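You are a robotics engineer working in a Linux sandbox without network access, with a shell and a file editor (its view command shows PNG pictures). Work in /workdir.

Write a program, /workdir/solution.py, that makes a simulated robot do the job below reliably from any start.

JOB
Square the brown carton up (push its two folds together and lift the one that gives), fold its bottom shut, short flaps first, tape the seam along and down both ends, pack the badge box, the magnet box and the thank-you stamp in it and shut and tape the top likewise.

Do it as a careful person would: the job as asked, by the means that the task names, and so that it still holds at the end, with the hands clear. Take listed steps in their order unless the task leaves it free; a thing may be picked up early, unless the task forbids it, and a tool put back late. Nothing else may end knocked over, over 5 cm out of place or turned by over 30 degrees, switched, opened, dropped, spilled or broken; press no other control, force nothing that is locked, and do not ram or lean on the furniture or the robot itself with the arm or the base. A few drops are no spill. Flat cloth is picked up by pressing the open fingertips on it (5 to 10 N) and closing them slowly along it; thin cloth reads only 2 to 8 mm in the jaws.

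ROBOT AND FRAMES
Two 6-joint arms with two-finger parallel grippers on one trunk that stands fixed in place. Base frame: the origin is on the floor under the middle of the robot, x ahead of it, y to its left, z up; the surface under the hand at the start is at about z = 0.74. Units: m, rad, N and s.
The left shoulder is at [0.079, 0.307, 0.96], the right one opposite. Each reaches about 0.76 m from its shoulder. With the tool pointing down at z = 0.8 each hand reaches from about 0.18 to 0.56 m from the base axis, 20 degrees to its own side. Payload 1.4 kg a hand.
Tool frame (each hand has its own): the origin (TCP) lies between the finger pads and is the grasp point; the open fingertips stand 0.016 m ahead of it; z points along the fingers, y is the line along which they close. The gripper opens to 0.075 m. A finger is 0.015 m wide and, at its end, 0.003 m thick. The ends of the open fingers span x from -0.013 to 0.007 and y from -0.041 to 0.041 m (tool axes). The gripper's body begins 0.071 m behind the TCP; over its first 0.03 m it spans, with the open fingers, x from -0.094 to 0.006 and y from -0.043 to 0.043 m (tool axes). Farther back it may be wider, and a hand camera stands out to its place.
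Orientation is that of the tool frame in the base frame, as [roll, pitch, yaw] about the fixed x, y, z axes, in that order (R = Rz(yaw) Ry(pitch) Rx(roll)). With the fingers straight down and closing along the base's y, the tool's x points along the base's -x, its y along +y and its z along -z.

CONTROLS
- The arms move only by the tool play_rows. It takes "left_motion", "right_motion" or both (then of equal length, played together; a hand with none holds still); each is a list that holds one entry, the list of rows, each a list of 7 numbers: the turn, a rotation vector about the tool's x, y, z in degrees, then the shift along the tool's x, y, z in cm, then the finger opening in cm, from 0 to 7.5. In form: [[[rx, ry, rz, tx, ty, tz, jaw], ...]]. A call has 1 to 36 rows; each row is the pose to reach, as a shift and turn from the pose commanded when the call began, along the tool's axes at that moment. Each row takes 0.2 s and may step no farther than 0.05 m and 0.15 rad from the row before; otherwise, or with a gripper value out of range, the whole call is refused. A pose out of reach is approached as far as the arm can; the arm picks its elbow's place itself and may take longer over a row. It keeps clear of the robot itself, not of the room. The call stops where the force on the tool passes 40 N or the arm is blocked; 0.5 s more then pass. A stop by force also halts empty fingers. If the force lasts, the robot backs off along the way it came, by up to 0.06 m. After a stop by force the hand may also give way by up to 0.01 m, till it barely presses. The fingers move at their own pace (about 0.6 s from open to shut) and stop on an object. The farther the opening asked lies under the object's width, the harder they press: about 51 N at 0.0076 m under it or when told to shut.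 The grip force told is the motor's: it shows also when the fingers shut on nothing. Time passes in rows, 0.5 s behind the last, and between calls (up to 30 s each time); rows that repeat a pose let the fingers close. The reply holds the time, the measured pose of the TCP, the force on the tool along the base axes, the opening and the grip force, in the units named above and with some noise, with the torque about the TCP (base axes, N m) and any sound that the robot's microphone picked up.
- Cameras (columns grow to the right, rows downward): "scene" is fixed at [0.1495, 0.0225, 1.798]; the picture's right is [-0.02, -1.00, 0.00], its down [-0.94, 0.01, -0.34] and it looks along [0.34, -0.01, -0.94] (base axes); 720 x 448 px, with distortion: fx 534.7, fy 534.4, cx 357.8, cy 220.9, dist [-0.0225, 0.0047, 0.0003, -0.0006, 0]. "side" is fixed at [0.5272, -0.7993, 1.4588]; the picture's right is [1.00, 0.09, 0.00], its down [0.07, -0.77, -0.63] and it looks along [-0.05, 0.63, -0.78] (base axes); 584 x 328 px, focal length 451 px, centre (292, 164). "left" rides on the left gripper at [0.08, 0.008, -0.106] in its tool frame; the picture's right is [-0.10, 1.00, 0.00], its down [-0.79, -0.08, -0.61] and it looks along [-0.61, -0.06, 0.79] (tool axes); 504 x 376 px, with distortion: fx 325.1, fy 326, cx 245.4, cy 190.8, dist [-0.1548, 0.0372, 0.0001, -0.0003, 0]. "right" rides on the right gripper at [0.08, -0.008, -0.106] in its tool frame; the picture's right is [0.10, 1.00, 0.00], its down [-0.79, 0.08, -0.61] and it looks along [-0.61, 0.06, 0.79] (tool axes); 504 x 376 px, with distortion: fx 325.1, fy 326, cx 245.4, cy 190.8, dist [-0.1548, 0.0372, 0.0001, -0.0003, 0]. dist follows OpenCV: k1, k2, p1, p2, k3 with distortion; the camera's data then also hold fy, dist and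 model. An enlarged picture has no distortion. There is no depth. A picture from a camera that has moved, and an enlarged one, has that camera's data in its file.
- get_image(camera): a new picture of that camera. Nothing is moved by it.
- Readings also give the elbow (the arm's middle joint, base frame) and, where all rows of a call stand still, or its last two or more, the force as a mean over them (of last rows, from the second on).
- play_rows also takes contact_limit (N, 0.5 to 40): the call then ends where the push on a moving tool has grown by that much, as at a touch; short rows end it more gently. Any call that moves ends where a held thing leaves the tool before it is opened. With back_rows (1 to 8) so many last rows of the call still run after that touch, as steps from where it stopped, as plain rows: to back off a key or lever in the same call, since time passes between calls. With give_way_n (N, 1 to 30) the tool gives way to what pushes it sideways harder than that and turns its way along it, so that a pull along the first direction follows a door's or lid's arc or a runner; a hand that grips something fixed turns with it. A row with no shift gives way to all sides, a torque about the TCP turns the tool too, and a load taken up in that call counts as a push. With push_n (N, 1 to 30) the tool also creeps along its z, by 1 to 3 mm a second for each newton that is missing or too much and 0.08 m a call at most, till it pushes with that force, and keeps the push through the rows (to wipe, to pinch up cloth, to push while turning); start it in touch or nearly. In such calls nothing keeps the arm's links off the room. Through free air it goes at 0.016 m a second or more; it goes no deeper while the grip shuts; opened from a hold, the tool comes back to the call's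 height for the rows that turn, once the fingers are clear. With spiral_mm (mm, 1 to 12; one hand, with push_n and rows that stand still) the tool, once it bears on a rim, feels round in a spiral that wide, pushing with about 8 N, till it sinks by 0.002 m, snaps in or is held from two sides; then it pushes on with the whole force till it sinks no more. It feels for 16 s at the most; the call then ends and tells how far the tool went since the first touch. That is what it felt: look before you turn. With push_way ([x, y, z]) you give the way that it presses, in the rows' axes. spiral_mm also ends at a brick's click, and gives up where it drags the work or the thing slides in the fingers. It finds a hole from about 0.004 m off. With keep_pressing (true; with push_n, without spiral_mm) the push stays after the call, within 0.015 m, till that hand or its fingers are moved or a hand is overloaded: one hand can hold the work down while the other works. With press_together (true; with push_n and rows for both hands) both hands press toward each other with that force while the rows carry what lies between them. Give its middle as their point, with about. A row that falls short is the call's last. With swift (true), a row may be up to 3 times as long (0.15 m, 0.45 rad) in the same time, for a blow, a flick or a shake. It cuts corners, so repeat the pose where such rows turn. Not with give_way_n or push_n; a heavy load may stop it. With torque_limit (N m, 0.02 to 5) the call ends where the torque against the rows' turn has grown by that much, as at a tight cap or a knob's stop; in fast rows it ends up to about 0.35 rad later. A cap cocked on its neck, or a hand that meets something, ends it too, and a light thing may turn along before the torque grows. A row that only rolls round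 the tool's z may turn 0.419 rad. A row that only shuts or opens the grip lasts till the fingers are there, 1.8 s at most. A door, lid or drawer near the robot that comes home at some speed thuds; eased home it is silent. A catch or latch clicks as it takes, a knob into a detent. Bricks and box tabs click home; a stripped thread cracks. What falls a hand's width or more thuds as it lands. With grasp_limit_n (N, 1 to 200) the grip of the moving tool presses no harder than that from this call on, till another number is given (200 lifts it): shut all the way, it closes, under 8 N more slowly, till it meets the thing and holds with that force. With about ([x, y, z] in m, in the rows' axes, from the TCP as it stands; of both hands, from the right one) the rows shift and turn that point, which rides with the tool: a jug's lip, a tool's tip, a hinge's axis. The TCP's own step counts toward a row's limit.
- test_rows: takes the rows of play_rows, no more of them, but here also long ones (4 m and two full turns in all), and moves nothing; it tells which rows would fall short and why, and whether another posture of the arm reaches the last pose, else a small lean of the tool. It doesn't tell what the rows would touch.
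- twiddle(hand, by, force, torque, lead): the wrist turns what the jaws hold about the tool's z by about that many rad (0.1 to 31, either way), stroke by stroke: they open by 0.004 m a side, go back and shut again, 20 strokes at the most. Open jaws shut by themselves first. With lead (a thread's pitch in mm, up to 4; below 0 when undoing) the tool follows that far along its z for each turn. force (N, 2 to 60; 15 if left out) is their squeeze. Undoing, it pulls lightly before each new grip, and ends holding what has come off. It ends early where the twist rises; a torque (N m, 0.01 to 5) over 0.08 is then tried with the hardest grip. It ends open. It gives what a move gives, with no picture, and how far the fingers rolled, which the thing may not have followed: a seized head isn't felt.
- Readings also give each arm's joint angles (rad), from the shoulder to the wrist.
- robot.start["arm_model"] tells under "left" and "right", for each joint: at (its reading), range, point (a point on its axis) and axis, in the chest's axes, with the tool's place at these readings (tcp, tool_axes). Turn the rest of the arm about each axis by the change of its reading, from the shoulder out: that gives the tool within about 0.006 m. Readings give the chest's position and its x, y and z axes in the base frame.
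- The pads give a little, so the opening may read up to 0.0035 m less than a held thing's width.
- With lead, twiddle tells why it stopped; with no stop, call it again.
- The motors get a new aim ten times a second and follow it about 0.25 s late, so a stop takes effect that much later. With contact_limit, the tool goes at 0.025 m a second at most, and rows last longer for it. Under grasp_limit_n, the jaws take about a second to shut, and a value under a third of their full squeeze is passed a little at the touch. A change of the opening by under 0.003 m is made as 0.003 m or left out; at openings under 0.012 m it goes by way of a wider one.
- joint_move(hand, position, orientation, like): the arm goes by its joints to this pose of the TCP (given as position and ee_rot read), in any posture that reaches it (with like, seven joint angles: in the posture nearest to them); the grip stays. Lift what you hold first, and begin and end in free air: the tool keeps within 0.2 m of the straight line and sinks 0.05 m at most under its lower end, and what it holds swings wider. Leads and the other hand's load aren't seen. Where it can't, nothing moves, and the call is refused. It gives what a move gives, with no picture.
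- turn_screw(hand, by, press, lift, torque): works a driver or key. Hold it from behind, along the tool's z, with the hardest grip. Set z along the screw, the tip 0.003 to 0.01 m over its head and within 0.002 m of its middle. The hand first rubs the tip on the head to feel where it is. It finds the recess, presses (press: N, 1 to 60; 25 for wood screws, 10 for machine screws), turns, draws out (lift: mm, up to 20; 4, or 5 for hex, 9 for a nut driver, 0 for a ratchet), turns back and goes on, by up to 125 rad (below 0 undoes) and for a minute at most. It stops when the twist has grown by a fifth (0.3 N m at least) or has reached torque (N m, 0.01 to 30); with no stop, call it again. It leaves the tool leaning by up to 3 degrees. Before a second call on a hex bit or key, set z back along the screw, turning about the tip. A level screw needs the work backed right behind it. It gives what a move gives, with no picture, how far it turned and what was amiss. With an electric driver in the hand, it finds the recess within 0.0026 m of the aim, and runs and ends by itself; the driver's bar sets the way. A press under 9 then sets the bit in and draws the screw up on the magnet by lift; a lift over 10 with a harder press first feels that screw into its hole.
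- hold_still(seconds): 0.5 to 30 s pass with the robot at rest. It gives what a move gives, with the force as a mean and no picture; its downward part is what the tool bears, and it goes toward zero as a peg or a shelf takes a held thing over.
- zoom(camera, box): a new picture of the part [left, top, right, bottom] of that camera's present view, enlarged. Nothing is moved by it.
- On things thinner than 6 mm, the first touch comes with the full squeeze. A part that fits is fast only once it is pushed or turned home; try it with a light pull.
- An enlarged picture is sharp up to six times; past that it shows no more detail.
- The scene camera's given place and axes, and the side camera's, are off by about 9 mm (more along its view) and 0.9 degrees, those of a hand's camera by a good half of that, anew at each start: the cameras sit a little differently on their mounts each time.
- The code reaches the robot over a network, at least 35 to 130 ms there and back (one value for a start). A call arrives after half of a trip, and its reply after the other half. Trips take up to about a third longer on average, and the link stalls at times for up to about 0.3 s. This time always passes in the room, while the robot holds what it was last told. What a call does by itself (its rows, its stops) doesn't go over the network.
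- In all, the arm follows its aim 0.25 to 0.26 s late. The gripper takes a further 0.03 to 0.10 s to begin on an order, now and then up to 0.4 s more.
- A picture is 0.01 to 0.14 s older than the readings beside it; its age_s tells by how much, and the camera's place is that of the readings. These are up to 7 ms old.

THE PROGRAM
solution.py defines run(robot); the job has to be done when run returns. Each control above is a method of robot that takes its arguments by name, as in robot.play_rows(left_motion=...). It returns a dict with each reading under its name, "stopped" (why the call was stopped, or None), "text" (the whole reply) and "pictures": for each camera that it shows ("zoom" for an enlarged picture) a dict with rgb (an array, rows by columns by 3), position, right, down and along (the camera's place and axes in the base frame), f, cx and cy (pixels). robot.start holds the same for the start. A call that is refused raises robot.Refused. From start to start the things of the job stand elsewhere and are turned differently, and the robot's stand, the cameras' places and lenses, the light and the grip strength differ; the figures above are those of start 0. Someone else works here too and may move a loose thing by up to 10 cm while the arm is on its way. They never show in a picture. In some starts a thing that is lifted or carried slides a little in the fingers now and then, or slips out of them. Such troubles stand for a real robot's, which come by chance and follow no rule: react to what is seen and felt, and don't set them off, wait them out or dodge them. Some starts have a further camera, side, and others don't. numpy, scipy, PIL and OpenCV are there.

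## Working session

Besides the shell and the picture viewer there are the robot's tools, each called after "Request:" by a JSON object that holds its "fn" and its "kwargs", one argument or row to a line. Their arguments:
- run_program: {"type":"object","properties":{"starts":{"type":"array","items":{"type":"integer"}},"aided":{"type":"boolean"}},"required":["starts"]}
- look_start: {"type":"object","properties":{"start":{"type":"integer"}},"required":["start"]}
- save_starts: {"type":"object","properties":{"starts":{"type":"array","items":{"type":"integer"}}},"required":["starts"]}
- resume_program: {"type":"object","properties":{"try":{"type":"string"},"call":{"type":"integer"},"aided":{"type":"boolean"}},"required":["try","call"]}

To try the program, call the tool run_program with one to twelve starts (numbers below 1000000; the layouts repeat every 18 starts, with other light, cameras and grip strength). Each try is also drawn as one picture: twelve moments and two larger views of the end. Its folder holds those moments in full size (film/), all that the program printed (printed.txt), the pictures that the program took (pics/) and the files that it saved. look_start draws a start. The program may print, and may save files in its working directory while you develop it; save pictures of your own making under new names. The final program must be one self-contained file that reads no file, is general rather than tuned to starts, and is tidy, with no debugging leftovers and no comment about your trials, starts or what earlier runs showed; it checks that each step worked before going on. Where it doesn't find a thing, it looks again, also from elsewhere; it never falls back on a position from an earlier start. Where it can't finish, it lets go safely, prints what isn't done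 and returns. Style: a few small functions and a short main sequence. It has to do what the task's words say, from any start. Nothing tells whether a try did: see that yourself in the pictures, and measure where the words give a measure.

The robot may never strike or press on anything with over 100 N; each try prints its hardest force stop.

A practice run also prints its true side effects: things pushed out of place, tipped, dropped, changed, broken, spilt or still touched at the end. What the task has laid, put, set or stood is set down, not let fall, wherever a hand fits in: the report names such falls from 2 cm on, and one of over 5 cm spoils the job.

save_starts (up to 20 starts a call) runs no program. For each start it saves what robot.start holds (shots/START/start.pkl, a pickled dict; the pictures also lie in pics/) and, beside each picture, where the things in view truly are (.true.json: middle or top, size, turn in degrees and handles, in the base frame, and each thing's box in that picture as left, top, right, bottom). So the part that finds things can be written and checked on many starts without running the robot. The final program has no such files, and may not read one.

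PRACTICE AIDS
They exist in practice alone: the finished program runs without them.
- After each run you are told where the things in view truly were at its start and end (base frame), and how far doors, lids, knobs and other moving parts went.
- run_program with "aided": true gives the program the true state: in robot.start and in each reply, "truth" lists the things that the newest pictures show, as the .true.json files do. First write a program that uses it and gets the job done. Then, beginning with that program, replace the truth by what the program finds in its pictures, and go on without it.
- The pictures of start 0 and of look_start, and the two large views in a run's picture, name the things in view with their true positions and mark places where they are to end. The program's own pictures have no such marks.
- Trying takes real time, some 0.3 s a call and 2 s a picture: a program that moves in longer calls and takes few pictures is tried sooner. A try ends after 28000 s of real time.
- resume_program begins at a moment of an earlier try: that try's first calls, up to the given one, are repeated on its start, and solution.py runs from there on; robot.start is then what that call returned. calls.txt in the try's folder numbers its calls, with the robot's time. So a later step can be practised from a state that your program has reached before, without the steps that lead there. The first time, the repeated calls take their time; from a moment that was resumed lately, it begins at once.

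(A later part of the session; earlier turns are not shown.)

```bash
cd /workdir && cat src/8_tape.py
```

```text
# ---- the tape gun

ROLLER = np.array([0.1415, -0.051, 0.003])
GUN_GRIP = np.array([-0.05, -0.017, 0]), frame(lean(X, 35), Y)
GUN_PARTS = np.array([cuboid([-0.09, -0.017, 0], np.eye(3), (0.127, 0.021, 0.028))]
                     + [cuboid([0.034, 0.008, 0], turn(angle * DEG * Z), (0.106, 0.014, 0.048))
                        for angle in range(0, 180, 15)])
GUN_NOSE = cuboid(ROLLER, np.eye(3), (0.026, 0.026, 0.05))[None]


Rest = namedtuple('Rest', 'roll pitch height')
RIGHT_SIDE_UP, UPSIDE_DOWN = Rest(0, 0, 0.029), Rest(180, -3, 0.027)
ON_EDGE = Rest(90, -6, 0.047), Rest(-90, -21, 0.049), Rest(-90, 48, 0.087)
RESTS = RIGHT_SIDE_UP, UPSIDE_DOWN, *ON_EDGE


def gun_turn(yaw, pitch, roll):
    return turn(yaw * Z) @ turn(pitch * DEG * Y) @ turn(roll * DEG * X)


def lying_gun(x, y, yaw, rest=RIGHT_SIDE_UP, parts=GUN_PARTS):
    return [x, y, TABLE + rest.height] + parts @ gun_turn(yaw, rest.pitch, rest.roll).T


def spot_gun(view, near=np.array([0.42, -0.5]), span=0.3):
    return spot(view, lying_gun, 'brown or teal', near, span, np.arange(-90, 91, 6) * DEG)


def find_fallen_gun(rig):
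    """The way in which the gun lies, and its x, y and yaw."""
    handle, fits = np.linspace([[-0.145, -0.027, 0], [-0.145, -0.007, 0]], [[-0.05, -0.027, 0], [-0.05, -0.007, 0]]), []
    for view, rest, yaws in product(views_around(rig, rig.right), RESTS, np.arange(-180, 180, 6).reshape(2, -1) * DEG):
        shape = partial(lying_gun, rest=rest, parts=np.concatenate([GUN_PARTS, GUN_NOSE]) if rest in ON_EDGE else GUN_PARTS)
        score, place = search(view, shape, 'brown or teal', np.array([0.4, -0.48]), 0.27, yaws)
        found = fit([view], shape, 'brown or teal', place, [0.01, 0.01, 0.15], (0.012, 0.008, 0.005, 0.003), gap=0.005)
        teal = sample(view.mask('teal'), view.project(lying_gun(*found.x, rest, handle))).mean()
        fits.append((score + found.seen + teal, rest, found.x))
    rig.rest()
    score, rest, place = max(fits, key=lambda found: found[0])
    note('fallen', rest[:2], place * [1000, 1000, 1 / DEG], np.array([max(f[0] for f in fits if f[1] is r) for r in RESTS]).round(2), D['T'].get('teal tape gun'))  #dev
    check(score > 1.6, 'the tape gun is nowhere to be seen')
    return rest, place


def topple_gun(rig, rest, place):
    """Tips the gun off its edge, onto its side plate."""
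    arm, hub = rig.right, gun_turn(place[2], rest.pitch, rest.roll)[:, 2]
    top = on_table(lying_gun(*place, rest, np.array([0.034, 0.008, 0])), 0.092)
    outwards = (top - arm.shoulder) * [1, 1, 0]
    way = arm.easiest(([touch(top + out * hub + up * Z, frame(lean(outwards, tilt), cross(Z, outwards)), jaw=0)
                        for out, up in ((0.06, 0.13), (0.06, 0), (0, 0.008), (-0.045, 0.008), (-0.045, 0.13))]
                       for tilt in (0, 15, 30, 45)), 0.1, 0.0)
    check(way, 'the tape gun is out of reach')
    rig.travel({arm: way[0]})
    rig.go(arm, *way[1:], step=0.012)


def turn_gun(rig, rest, place):
    """Lifts the gun by the end of its handle, so loosely that it swings down, and lays it down right side up."""
    arm, across = rig.right, gun_turn(place[2], 0, rest.roll)[:, 1]
    end, middle = lying_gun(*place, rest, np.array([-0.11, -0.017, 0])), np.array([0.38, -0.48, TABLE])

    def ways():
        for yaw, side, low, high in product(np.radians([0, 25, -25, 50, -50]), (1, -1), *[(0, 20, -20, 40, -40)] * 2):
            R, lifted = (frame(lean(heading(place[2]), tilt), side * across) for tilt in (low, high))
            arc = [Aim(middle + ahead * heading(yaw) + height * Z,
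                       frame(lean(heading(yaw), 15 + 70 * height), side * heading(yaw + np.pi / 2)))
                   for ahead, height in ((0.13, 0.3), (0.13, 0.26), (0.06, 0.25), (-0.02, 0.21), (-0.08, 0.12), (-0.09, 0.031))]
            yield [Aim(end + 0.1 * Z, R, OPEN), Aim(end, R), Aim(on_table(0.7 * end + 0.3 * middle, 0.3), lifted), *arc]

    way = arm.easiest(ways(), 0.08, -0.03, above=0.005)
    check(way, 'the tape gun is out of reach')
    rig.travel({arm: way[0]})
    rig.go(arm, way[1], step=0.015)
    rig.grip([arm], 0, rows=5, grasp_limit_n=GENTLE)
    check(0.015 < arm.gap < 0.035, 'the tape gun is not in the fingers')
    arm.taken_from, arm.weight, arm.weight_at = way[-1], 4.0, ZERO
    rig.go(arm, way[2], step=0.02, hold=0)
    rig.travel({arm: way[3]}, hold=2)
    rig.go(arm, *way[4:], step=0.015)
    arm.weight = 0.0
    let_go(rig, arm, OPEN)
    rig.shift({arm: 0.08 * Z})


def right_gun(rig):
    """Sees to it that the gun lies right side up and handy again after a mishap."""
    for _ in range(5):
        rest, place = find_fallen_gun(rig)
        grasp = Aim(lying_gun(*place, rest, GUN_GRIP[0]), turn(place[2] * Z) @ GUN_GRIP[1])
        if rest is RIGHT_SIDE_UP and abs(place[2]) < 65 * DEG and rig.right.ease([grasp]) > 0.02:
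            rig.places['tape gun'] = place
            return
        (topple_gun if rest in ON_EDGE else turn_gun)(rig, rest, place)
    raise Trouble('the tape gun could not be righted')


class Gun:
    """The tape gun in the right hand: its place and turn there, and where it belongs on the table."""

    def __init__(self, rig):
        self.rig, self.arm, self.twist = rig, rig.right, 4 * DEG
        self.p, self.R = -GUN_GRIP[0] @ GUN_GRIP[1], GUN_GRIP[1].T
        if 'gun home' in rig.places:
            right_gun(rig)
        reach_for(rig, 'tape gun', self.arm, spot_gun, self.plan)
        self.home = rig.places.setdefault('gun home', rig.places['tape gun'])
        rig.grip([self.arm], 0, rows=4, grasp_limit_n=200)
        check(0.015 < self.arm.gap < 0.03, 'the tape gun is not in the fingers')
        self.p = self.p + (self.arm.aim.p - self.arm.pose()[0]) @ self.arm.aim.R * [1, 0, 1]
        self.arm.weight, self.arm.weight_at = 5.0, self.p + self.R @ (0.008 * X)
        self.arm.taken_from = self.lying(self.home)
        rig.go(self.arm, *(self.lying(rig.places['tape gun'], height) for height in (0.03, 0.15)), step=0.02, hold=0)

    def plan(self, place):
        grasp = self.lying(place)
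        return self.arm, (Aim(grasp.p - 0.1 * grasp.R[:, 2], grasp.R, OPEN), grasp)

    def lying(self, place, height=0.0):
        return touch(on_table(place, 0.029 + height), turn(place[2] * Z) @ self.R.T, tip=self.p)

    def roller(self):
        return self.arm.point(self.p + self.R @ ROLLER)

    def over(self, box, u, z, slope, force=ZERO, v=0.0):
        """The aim that has the roller at u and z by the seam, with the handle raised by slope towards the robot."""
        yaw = box.place[2] + np.interp(u, [-0.1, 0.122], [self.twist, -5 * DEG])
        R = turn(yaw * Z) @ turn(slope * DEG * Y) @ turn(90 * DEG * X)
        return touch(box.at(u, v, z), R @ self.R.T, force, tip=self.p + self.R @ ROLLER)

    def choose_twist(self, box):
        """Twists the gun just enough for the wrist to reach the near wall; more brings the camera to the shoulder."""
        for self.twist in np.arange(9) * DEG:
            if self.arm.motors(self.over(box, -END, DEPTH, 41, 5.5 * box.u))[1] > 0.07:
                return

    def measure(self):
        """Holds the gun low over bare table and finds how it has come to sit in the fingers."""
        self.rig.travel({self.arm: self.over(Box([0.41, -0.25, 17 * DEG], 0.8), 0, 0, 48)}, hold=2)
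        p, R = self.arm.pose()

        def held(*x):
            turned = turn(self.R @ x[3:]) @ self.R
            return self.p + self.R @ (GUN_GRIP[0] + x[:3]) - turned @ GUN_GRIP[0], turned

        def shape(*x):
            return p + (held(*x)[0] + GUN_PARTS @ held(*x)[1].T) @ R.T

        found = fit([self.rig.overview(p, 0.45)], shape, 'brown or teal', np.zeros(6),
                    [0.005, 0.004, 0.005, 0.02, 0.08, 0.02], (0.025, 0.02, 0.012, 0.006, 0.004, 0.003), gap=0.005)
        note('held', np.round(found.x * ([1000] * 3 + [1 / DEG] * 3), 1), round(found.seen, 2), round(found.matched, 2))  #dev
        check(self.arm.gap > 0.015, 'the tape gun has slipped')
        if found.seen > 0.35 and found.matched > 0.6:
            self.p, self.R = held(*found.x * [0, 0, 1, 0, 1, 0])
            self.arm.taken_from = self.lying(self.home)


# ---- taping

END, TOP, DEPTH = 0.126, 0.013, -0.064
FAR_STRAY = -0.0055  # The stretched arm carries the gun left of where it reads.
FINGER_EDGE = TIP + 0.004 * X


def pressing(box, u, z, force, yaw, tilt):
    """The left hand's open fingers on the top, one each side of the seam."""
    towards = turn(-yaw * DEG * Z) @ box.u
    return touch(box.at(u, 0, z), frame(lean(towards, tilt), cross(Z, towards)), -force * Z, OPEN, FINGER_EDGE)


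def hold_flaps(rig, box):
    """Presses both long flaps shut near the robot's end, and then leans the hand out of the gun's way."""
    arm, hand, shift = rig.left, partial(pressing, box, -0.04), ZERO

    def on_flaps(angle):
        """The hand turns as it goes down, so that its fingertips come in towards the seam with the flaps."""
        apart = min((WIDTH / 2 - 0.055 * np.sin(angle * DEG)) / 0.039, 0.97)
        force = np.interp(angle, [min(np.mean(box.long_flaps), 82), 90], [0, 14])
        return hand(0.002 + 0.055 * np.cos(angle * DEG), force, np.arccos(apart) / DEG, 20)

    rig.travel({arm: hand(0.09, 0, 14, 20)})
    rig.go(arm, on_flaps(10), step=0.015, hold=0)
    for aims in ([*map(on_flaps, (42, 50, 58, 66))], [*map(on_flaps, (74, 82, 90))], [hand(0.002, 15, 60, 30)],
                 [hand(0.002, 16, 60, 40)], [hand(0.002, 18, 60, 49)]):
        rig.go(arm, *(aim._replace(p=aim.p + shift) for aim in aims), step=0.007, swing=0.07)
        miss = aims[-1].p + aims[-1].R @ FINGER_EDGE - arm.point(FINGER_EDGE)
        check(abs(miss[2]) < 0.015 and abs(miss @ box.v) < 0.017, 'the long flaps do not go down')
        shift = np.clip(shift + 0.6 * miss, -0.01, 0.01) * [1, 1, 0]


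def leave_flaps(rig, box):
    p, R = rig.left.pose()
    rig.go(rig.left, Aim(p + 0.006 * box.v + 0.016 * Z, R), rows=3, hold=0)
    rig.go(rig.left, Aim(p + 0.1 * box.v + 0.025 * Z, R), Aim(p + 0.22 * box.v + 0.08 * (box.u + Z), R), hold=0)


def hold_far_end(rig, box):
    rig.travel({rig.left: pressing(box, 0.04, 0.06, 0, 42, 26)})
    for z, force in (0.03, 0), (0.012, 0), (0.001, 4), (0.001, 19):
        rig.go(rig.left, pressing(box, 0.04, z, force, 42, 26), step=0.015, rows=2)
        check(rig.left.point(FINGER_EDGE)[2] < box.c[2] + z + 0.012, 'a long flap has come up')


class Taping:
    """Guides the gun's roller round the carton. It rolls freely, so it may not press on the corners."""

    def __init__(self, rig, gun, box):
        self.rig, self.gun, self.box = rig, gun, box
        self.drag, self.hand = ZERO, None

    def roll(self, u, z, slope, normal=ZERO, force=0.0, tolerance=0.008):
        """Rolls on to u and z, pressing on the face with this normal, which is then taken to be where it is felt."""
        rig, box, v = self.rig, self.box, np.interp(u, [0.09, 0.12], [-0.002, FAR_STRAY])
        for _ in range(5):
            self.drag = self.drag - (self.drag @ normal) * normal
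            leg = {rig.right: self.gun.over(box, u, z, slope, self.drag - force * normal, v)}
            if self.hand:
                leg[rig.left] = self.hand._replace(wrench=self.hand.wrench + np.r_[force * self.brace, ZERO])
            rig.move([leg], step=0.006 if force else 0.012, swing=0.05, rows=2)
            check(rig.right.gap > 0.015, 'the tape gun has slipped')
            note('gun', self.gun, box, round(1000 * u), round(1000 * z), round(force, 1), np.round([box.u, box.v, Z] @ self.drag, 1))  #dev
            miss = box.at(u, v, z) - self.gun.roller()
            beyond = miss @ normal
            stray = miss - beyond * normal
            check(abs(beyond) < 0.03, 'the roller does not bear on the carton')
            box.c = box.c - beyond * normal
            if abs(beyond) < 0.003:
                self.drag = np.clip(self.drag + 60 * stray, -2, 2)
            if norm(stray) < tolerance:
                break
        check(norm(stray) < 0.015, 'the roller does not follow the carton')

    def glide(self, u, z, slope, tolerance=0.012):
        self.drag = 0.5 * self.drag
        self.roll(u, z, slope, tolerance=tolerance)

    def follow(self):
        self.box = follow_box(self.rig, self.box) or self.box

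    def far_wall(self):
        rig, gun, box = self.rig, self.gun, self.box
        rig.go(gun.arm, gun.over(box, 0.09, 0.04, 62), step=0.02, hold=0)
        self.roll(0.09, TOP, 62, Z, 2)
        rig.go(gun.arm, gun.over(box, 0.09, 0.04, 62), gun.over(box, 0.15, 0.04, 68),
               gun.over(box, 0.147, DEPTH, 80, v=FAR_STRAY), step=0.02, swing=0.07, hold=0)
        self.hand, self.brace = rig.left.aim, 0.45 * box.u
        self.glide(END + 0.01, DEPTH, 80, 0.005)
        self.roll(END, DEPTH, 80, box.u, 2)
        self.roll(END, DEPTH, 80, box.u, 5)
        self.drag = self.drag + 0.7 * Z
        for z, slope in ((-0.051, 79), (-0.038, 76), (-0.025, 72), (-0.013, 68)):
            self.roll(END, z, slope, box.u, 5, 0.005)
        self.glide(END + 0.003, -0.008, 66)
        self.hand = None
        self.glide(END + 0.003, 0.026, 62)
        self.glide(0.1, 0.024, 62, 0.004)
        self.roll(0.1, TOP, 62, Z, 2.5, 0.004)

    def seam(self, start, end):
        for u in np.linspace(start, end, 1 + int((start - end) / 0.012)):
            self.roll(u, TOP, np.interp(u, [-0.1, 0.06], [53, 62]), Z, np.interp(u, [0.03, 0.06], [7, 10]))

    def near_wall(self):
        rig, box = self.rig, self.box
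        hold_far_end(rig, box)
        self.gun.choose_twist(box)
        self.roll(-0.098, TOP, 52, Z, 6, 0.003)
        self.glide(-0.098, TOP + 0.004, 52)
        self.glide(-END - 0.012, TOP + 0.004, 48, 0.008)
        self.glide(-END - 0.01, -0.017, 42, 0.004)
        self.hand, self.brace = rig.left.aim, -0.45 * box.u
        self.roll(-END, -0.017, 41, -box.u, 2.5, 0.004)
        for z in np.linspace(-0.017, DEPTH, 5):
            with suppress(OutOfReach):
                self.roll(-END, z, 41, -box.u, 5.5, 0.005)

    def cut(self):
        """Tips the gun until the blade cuts, and takes it away."""
        rig, gun, box = self.rig, self.gun, self.box
        rig.heard.clear()
        with suppress(Trouble):
            for slope in (48, 53, 58, 63):
                self.roll(-END - 0.0008 * (slope - 46), DEPTH, slope, -box.u, 5, 0.014)
                if 'snap' in ' '.join(rig.heard):
                    break
        rig.move([{rig.left: self.hand, gun.arm: gun.over(box, -0.148, DEPTH, slope)}], step=0.006, rows=3, hold=0)
        rig.move([{rig.left: Aim(self.hand.p + 0.01 * Z, self.hand.R), gun.arm: gun.over(box, -0.15, -0.01, 57)},
                  {rig.left: Aim(self.hand.p + 0.06 * Z, self.hand.R), gun.arm: gun.over(box, -0.145, 0.04, 60)}],
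                 step=0.02, hold=0)


def lay_tape(rig, gun):
    box = find_box(rig)
    hold_flaps(rig, box)
    box = follow_box(rig, box)
    check(box and (np.abs(box.place - WORK_PLACES[rig.upright]) < [0.02, 0.025, 7 * DEG]).all(), 'the carton has moved')
    gun.measure()
    rig.travel({gun.arm: gun.over(box, 0.06, 0.06, 50, v=-0.2)}, {gun.arm: gun.over(box, 0.09, 0.08, 55, v=-0.1)})
    taping = Taping(rig, gun, box)
    taping.far_wall()
    taping.seam(0.1, 0.075)
    leave_flaps(rig, box)
    taping.follow()
    taping.seam(0.062, -0.09)
    taping.follow()
    taping.near_wall()
    taping.cut()
    rig.rest()


def bare_length(view, box, start, end):
    """How much of the line from start to end looks like the card beside it, and so has no tape on it."""
    line = np.linspace(start, end, int(norm(end - start) / 0.002))[:, None]
    colours = np.dstack([view.warm, 2 * view.green, 0.7 * np.log(view.light)]).astype(np.float32)
    middle, *sides = (np.median(sample(colours, view.project(line + np.outer(np.linspace(v - 0.01, v + 0.01, 9), box.v))), 1)
                      for v in (0, 0.05, -0.05))
    contrast = np.linalg.norm(np.maximum(middle - sides, [-np.inf, -np.inf, 0]), axis=2).min(0)
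    return 0.002 * (contrast < 0.08).sum()


def check_tape(rig):
    """Looks at the seam from above, and at each end with a hand's camera."""
    box = find_box(rig)
    bare = [bare_length(rig.overview(box.c, 0.35), box, box.at(-0.106, 0, 0), box.at(0.106, 0, 0))]
    walls = {arm: box.at(arm.side * (LENGTH / 2 + CARD), 0, 0) for arm in rig.arms}
    rig.travel({arm: gaze(wall - 0.03 * Z, box.at(arm.side * 0.21, arm.side * 0.15, 0.11), 30)
                for arm, wall in walls.items()}, hold=1)
    bare += [bare_length(rig.look(arm), box, wall - 0.008 * Z, wall - 0.044 * Z) for arm, wall in walls.items()]
    rig.rest()
    note('bare', np.round(bare, 3))  #dev
    check(max(bare) < 0.007, 'the tape has a gap')


def tape(rig):
    """Tapes the far end, the seam and the near end in one run, and puts the gun back."""
    fold_long_flaps(rig)
    lay_tape(rig, Gun(rig))
    put_back(rig, rig.right)
    rig.places['tape gun'] = rig.places.pop('gun home')
    check_tape(rig)
```

```bash
cd /workdir && cat src/8_turn.py src/8_u_pack.py src/9_main.py; cat dev/wrap.py | head -120
```

```text
# ---- turning the carton over

HALF_SIZE = np.array([LENGTH / 2 + CARD, (FLAP + LONG_WALL + CARD) / 2])


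def carton_on_end(x, y, yaw, corner=90 * DEG):
    """The carton on a short wall; yaw points from its closed bottom to its open top."""
    centre = np.array([x, y, TABLE + HALF_SIZE[0]]) - (FLAP - CARD) / 2 * heading(yaw)
    R = turn(yaw * Z) @ turn(-90 * DEG * Y) @ turn((90 * DEG - corner) * Z)
    return carton(centre, R, corner, STRAIGHT, np.full(4, 90 * DEG))


def quarter_turn(rig, place, half, pivot, goal, forwards):
    """Lifts the carton by a pivot, from which it swings a quarter turn towards the robot, and sets it down at goal.

    Its half size, and the pivot's place from its middle, are given forwards and upwards."""
    start, end = place + np.r_[pivot[0] * heading(place[2])[:2], 0], goal - np.r_[pivot[1] * heading(goal[2])[:2], 0]
    top = norm(half + pivot) + 0.012
    carry(rig, [(*start, half[1] + pivot[1], forwards), (*(start + end) / 2, top, 30), (*end, top, 30),
                (*end, half[0] + pivot[0] - 0.004, 30)])
    rig.places['carton'] = goal


def turn_over(rig):
    """Turns the carton over its near end, in two quarter turns."""
    goal = WORK_PLACES[True]
    for _ in range(6):
        shapes = standing_carton(rig.upright, STRAIGHT if rig.upright else SHUT), carton_on_end
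        on_end, place = find_stance(rig, *((shape, rig.places['carton']) for shape in shapes))
        if on_end:
            rig.upright, rig.short_flaps = True, 0
            quarter_turn(rig, place, HALF_SIZE[::-1], np.array([0.014, 0]), goal, 0)
        elif rig.upright:
            return
        else:
            quarter_turn(rig, place, HALF_SIZE, np.array([0.075, 0.028]), goal - [0, 0, 12 * DEG], 30)
    raise Trouble('the carton could not be turned over')


# ---- packing

Slot = namedtuple('Slot', 'item v level lean')
SLOTS = Slot(BADGE, 0.025, 0, 0), Slot(MAGNET, -0.035, 0, 7), Slot(STAMP, 0.023, BADGE.size[2], 0)
FLOOR = TABLE + 2 * CARD + 0.001


def take_upright(rig, item):
    """Takes an item from straight above with the left hand, after laying it within that hand's reach if need be."""
    for _ in range(3):
        arm = take(rig, item, upright=True)
        along = heading(rig.places[item.name][2])
        if arm is rig.left and arm.aim.R[2, 2] < -0.999 and abs(arm.aim.R[:, 0] @ along) > 0.99:
            return arm
        set_aside(rig, item, arm)
    raise Trouble(f'the {item.name} cannot be taken from above')


def way_in(box, slot, height):
    """The aims that lower the hand to a slot. It only just fits in the carton, lengthwise."""
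    levels = 0.975, 0.89, 0.835, FLOOR + slot.level + height
    return [Aim(box.at(0.006, share * slot.v, z - box.c[2]), turn(-(slot.lean + more) * DEG * box.u) @ frame(-Z, box.v))
            for z, share, more in zip(levels, (0.5, 0.8, 1, 1), (16, 6, 0, 0))]


def seen_inside(rig, box, item):
    view = rig.overview(box.c, 0.4)
    u, v = np.meshgrid(np.arange(-0.105, 0.105, 0.002), np.arange(-0.072, 0.072, 0.002))
    area = sample(view.mask(item.colour), view.project(box.at(u[..., None], v[..., None], -0.065))).sum() * 0.002 ** 2
    note('inside', item.name, round(area / item.size[0] / item.size[1], 2))  #dev
    return area > 0.15 * item.size[0] * item.size[1]


def put_in(rig, slot):
    item = slot.item
    arm = take_upright(rig, item)
    rig.shift({arm: 0.09 * Z})
    way = way_in(find_box(rig), slot, arm.taken_from.p[2] - TABLE)
    check(arm.ease(way) > -0.15, 'the carton is out of reach')
    rig.travel({arm: way[0]}, hold=1)
    check(arm.gap > 0.018, f'the {item.name} slipped from the fingers')
    try:
        rig.go(arm, *way[1:3], step=0.015)
        rig.settle([arm])
        rig.go(arm, way[3], step=0.008)
        note('in', rig.look(arm) and item.name)  #dev
        check(arm.pose()[0][2] < way[3].p[2] + 0.02, f'the {item.name} does not go down into the carton')
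        let_go(rig, arm, item.size[1] + 0.008)
    finally:
        if arm.gap < 0.018 or not arm.taken_from:
            rig.packed.append(item.name)
    rig.go(arm, *way[2::-1], step=0.02, hold=0)


def pack(rig):
    """Sets the two boxes side by side in the carton, and the stamp on top."""
    for slot in SLOTS:
        box = bring_to_work_place(rig)
        if slot.item is not STAMP and seen_inside(rig, box, slot.item):
            rig.packed.append(slot.item.name)
        if slot.item.name not in rig.packed:
            put_in(rig, slot)

# ---- the job

def back_off(rig):
    """Frees both hands, puts back what they hold, and brings them up and aside."""
    failures = Trouble, rig.robot.Refused
    for arm in rig.arms:
        if arm.gap < 0.015 or not arm.taken_from:
            arm.weight = 0.0
            with suppress(*failures):
                let_go(rig, arm, arm.gap + 0.01)
    rig.withdraw()
    for arm in sorted(rig.arms, key=lambda arm: bool(arm.taken_from)):
        for _ in range(3):
            if arm.taken_from:
                with suppress(*failures):
                    put_back(rig, arm)
        with suppress(*failures):
            rig.swing(arm, arm.home)


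def attempt(rig, step, tries=4):
    for _ in range(tries):
        try:
            step(rig)
            return True
        except (Trouble, rig.robot.Refused) as trouble:
            print(f'{step.__name__}: {trouble}')
            note('TROUBLE', step.__name__, trouble)  #dev
            back_off(rig)
    return False


JOB = (('measure the arms and cameras', calibrate),
       ('make room', clear_table),
       ('square the carton up', square),
       ('stand it bottom up', stand),
       ("fold the bottom's short flaps", fold_short_flaps),
       ("fold the bottom's long flaps", fold_long_flaps),
       ('tape the bottom', tape),
       ('turn the carton over', turn_over),
       ('pack the three things', pack),
       ("fold the top's short flaps", fold_short_flaps),
       ("fold the top's long flaps", fold_long_flaps),
       ('tape the top', tape))


def run(robot):
    rig = Rig(robot)
    for done, (_, step) in enumerate(JOB):
        if not attempt(rig, step):
            print('Not done:', '; '.join(task for task, _ in JOB[done:]))
            return
    print('The carton is packed and taped shut.')
STEPS = 'calibrate clear_table square stand fold_short_flaps fold_long_flaps tape turn_over pack fold_short_flaps2 fold_long_flaps2 tape2'.split()  #dev

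import pickle,inspect,traceback,sys
np.set_printoptions(precision=3,suppress=True,linewidth=220)
_LOG=open('log.txt','w'); D=dict(n=0,T={},gauge=np.zeros(3),gp=np.zeros(3),pics=[],notes=[],t=0); RIG=None
def log(*a): print(*a,file=_LOG,flush=True)
def mm(v): return '['+' '.join(str(int(round(1000*x))) for x in v)+']'
def ii(v): return '['+' '.join(str(int(round(x))) for x in v)+']'
def mine(p): return D['gp']+[*D['gauge'][:2],0]+turn(D['gauge'][2]*Z)@(np.array(p)-D['gp'])
def true_flat(T):
    P=[];Q=[]
    for k,q in(('c',(-0.075,0)),('c back wall',(0.075,0)),('c back top flap',(0.075,0.0888)),('c back bottom flap',(0.075,-0.0888)),('c front top flap',(-0.075,0.0888)),('c front bottom flap',(-0.075,-0.0888))):
        if k in T: P.append(T[k]['centre'][:2]); Q.append((q[1],-q[0]))
    P=np.array(P);Q=np.array(Q); zp=(P-P.mean(0))@[1,1j]; zq=(Q-Q.mean(0))@[1,1j]; yaw=np.angle((zp*zq.conj()).sum())
    return np.array((*(P.mean(0)-turn(yaw*Z)[:2,:2]@Q.mean(0)),yaw))
def true_box(T=None):
    T=T or D['T']; H2=np.array(T['c right wall']['pivot']); H4=np.array(T['c left wall']['pivot']); a=-unit(T['c left wall']['axis']); u=unit(next(T[k]['axis'] for k in('c front top flap','c back top flap','c front bottom flap','c back bottom flap','zz') if k in T or k=='zz')); G=turn(D['gauge'][2]*Z)
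    return mine((H2+H4)/2),G@a,G@u
def box_line():
    T=D['T']
    try:
        C,a,u=true_box(); f=lambda e:'/'.join(str(int(round(T[f'c {w} {e} flap']['now']))) if f'c {w} {e} flap' in T else '?' for w in('left','right','front','back'))
        return f"C{mm(C)} el{np.degrees(np.arcsin(a[2])):.0f} az{wrap(np.arctan2(u[1],u[0]),np.pi)/DEG:.0f} W{T['c left wall']['now']:.0f} B{f('bottom')} T{f('top')}"
    except KeyError: return ''
class Proxy:
    def __init__(s,robot): s.r=robot; s.Refused=robot.Refused; s.start=robot.start; s.see(robot.start)
    def see(s,r):
        D['fresh']={t['name'].replace('brown carton','c').strip():t for t in r.get('truth',[])}; D['T'].update(D['fresh']); D['t']=r.get('time',D['t'])
    def __getattr__(s,name):
        def call(**k):
            r=getattr(s.r,name)(**k); D['n']+=1; s.see(r); D['r']=r
            who=[f.function for f in inspect.stack(0)[1:9] if f.function not in('send','move','go','travel','grip','shift','swing','settle','look','overview','attempt','f','run','<lambda>','<module>')]; D['who']=who[0] if who else ''
            if name in('get_image','zoom'): log(f"#{D['n']} pic {k['camera']} {D['who']}")
            else: D['pending']=name
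            return r
        return call
_take=Rig.take_in
def take_in(s,r):
    _take(s,r)
    if D.pop('pending',None) and s.left.aim:
        t=f"#{D['n']} {D['t']:.0f}s {D['who']}"
        for a in s.arms:
            if norm(a.aim.p-a.home.p)>0.01:
                p,R=a.pose(); t+=f" |{a.name[0]}{mm(a.point())} e{mm(p-a.aim.p)}{norm(turn_of(R.T@a.aim.R))/DEG:.0f}d F{ii(r[a.name+'_ft_force'])} g{a.gap*1000:.0f}"
                dq=a.read-a.motors(a.aim)[0]
                if np.abs(dq).max()>0.12 and not a.aim.wrench.any() or globals().get('QQ'): t+=f" q{ii(a.read/DEG)} dq{ii(dq/DEG)} sent{ii(a.solve(*a.sent)[0]/DEG)}"
        log(t,box_line(),*[f'{k}:{v}' for k,v in r.items() if k=='heard' or k=='stopped' and v or 'reach' in k or 'leant' in k])
Rig.take_in=take_in
def _wrap_view(fn):
    def f(s,*a,**k):
        v=fn(s,*a,**k); D['pics'].append(dict(n=D['n'],p=v.p,R=v.R,table=v.table,T=dict(D['T']),fresh=list(D['fresh']),who=D['who'],arms=[x.pose() for x in s.arms],gauge=(D['gauge'],D['gp']))); return v
    return f
Rig.look=_wrap_view(Rig.look); Rig.overview=_wrap_view(Rig.overview)
def gun_true(gun):
    from scipy.optimize import least_squares
    G=D['T']['teal tape gun']; c=np.array(G['centre']); Gz=turn(D['gauge'][2]*Z); R0=Gz.T@gun.arm.pose()[1]@gun.R
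    def res(w):
        R=turn(w)@R0; return np.r_[(R@[-0.0935,-0.017,0]-np.array(G['handles'][0])+c)/0.0005,wrap(np.arctan2(R[1,0],R[0,0])/DEG-G['yaw'],180)/0.3,(np.arccos(R[2,2])/DEG-G['tilt'])/0.3,w/0.3]
    return mine(c),Gz@turn(least_squares(res,np.zeros(3)).x)@R0
def true_rim():
    C,a,u=true_box(); u=unit(u*[1,1,0]); u=u*np.sign(u[0]); return C+a*np.sign(a[2])*LONG_WALL/2,np.array([u,cross(Z,u),Z])
def note(kind,*a,**k):
    T=D['T']
    try:
        if not T: log('  '+kind,*[x for x in a if not isinstance(x,Fit)])
        elif kind=='cal':
            F=a[0]; log('  cal seen %.2f matched %.2f'%(F.seen,F.matched),'z',np.round(F.x[9:]/np.r_[ARM_DOUBT,ARM_DOUBT],1).tolist().__repr__().replace(', ',' '))
            tf=true_flat(T); D['gauge']=F.x[:3]-tf; D['gp']=np.r_[tf[:2],0]; log('  gauge',np.round(D['gauge']*[1000,1000,1/DEG],1))
        elif kind=='item' and a[1] is not None: t=T[a[0].replace('tape','teal tape')]; log('  item',a[0],mm(a[1][:2]),'err',mm(a[1][:2]-mine(t['centre'])[:2]),round(wrap((a[1][2]-D['gauge'][2])/DEG-t['yaw'],180)))
        elif kind=='flat': tf=true_flat(T); log('  flat',np.round(a[0]*[1000,1000,1/DEG],1),'err',mm(a[0][:2]-mine([*tf[:2],0])[:2]),round(wrap(a[0][2]-D['gauge'][2]-tf[2])/DEG,1))
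        elif kind=='lying': log('  lying',np.round(a[0]*[1000,1000,1/DEG,1/DEG],1),round(a[1],2),a[2],'true',box_line())
        elif kind=='gun':
            gun,box=a[:2]; c,R=gun_true(gun); p,Rt=gun.arm.pose(); Rg=Rt@gun.R; C,A=true_rim(); P=c+R@ROLLER
            log('  gun',*a[2:],'in hand',mm(Rg.T@(c+R@GUN_GRIP[0]-p-Rt@gun.p-Rg@GUN_GRIP[0])),np.round(turn_of(Rg.T@R)/DEG,1),'roller true',mm(A@(P-C)),'read',mm(np.array([box.u,box.v,Z])@(gun.roller()-box.c)),'al',round(np.arcsin(-R[2,0])/DEG),*(['dq',np.round((gun.arm.read-gun.arm.motors(gun.arm.aim)[0])/DEG,1),'q',ii(gun.arm.read/DEG),'F',ii(D['r']['right_ft_force'])] if globals().get('DQ') else []))
        elif kind=='box': log('  box',mm(a[0][:2]),ii(a[0][2:]/DEG),round(a[1],2),round(a[2],2),'true',box_line())
        else: log('  '+kind,*a)
    except KeyError: log('  '+kind,*a)
def run(robot):
    global RIG
    P=Proxy(robot); first=0
    if 'RESUME' in globals():
        d,state,name=pickle.loads(RESUME); D.update(d); D['pics']=[]; rig=Rig.__new__(Rig); rig.robot=P; rig.left,rig.right=rig.arms=Arm('left',1),Arm('right',-1)
        for a,st in zip(rig.arms,state.pop('arms')): a.__dict__.update(st); a.aim=Aim(*a.aim)
        v=View.__new__(View); v.__dict__.update(state.pop('scene')); v.warm=np.zeros(v.warm); rig.scene=v; rig.upright=False; rig.packed=[]; rig.short_flaps=95 if name.startswith(('fold_long_flaps','tape')) else 0; rig.__dict__.update(state); first=STEPS.index(name) if name in STEPS else 0
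    else: rig=Rig(P)
    RIG=rig; snaps={}
    def snap(name):
        st={k:v for k,v in rig.__dict__.items() if k not in('robot','left','right','arms','scene','heard')}; st['heard']=[]
        st['arms']=[{**{k:v for k,v in a.__dict__.items() if k!='home'},'aim':tuple(a.aim)} for a in rig.arms]
        st['scene']={**{k:getattr(rig.scene,k) for k in('K','p','R','given','table','arm')},'warm':rig.scene.warm.shape}
        snaps[name]=(D['n'],pickle.dumps(({k:D[k] for k in('n','T','gauge','gp','t')},st,name))); pickle.dump(snaps,open('snaps.pkl','wb')); pickle.dump(D['pics'],open('pics.pkl','wb'))
    try:
        for name in STEPS[first:]:
            snap(name); log(f"== {name} #{D['n']} {D['t']:.0f}s",box_line())
            if not attempt(rig,globals()[name.rstrip('0123456789')],globals().get('TRIES',4)): log('== FAILED',name); break
        else: snap('end'); log(f"== end #{D['n']} {D['t']:.0f}s",box_line())
    except Exception: log('== CRASH',traceback.format_exc())
    pickle.dump(D['pics'],open('pics.pkl','wb'))
```

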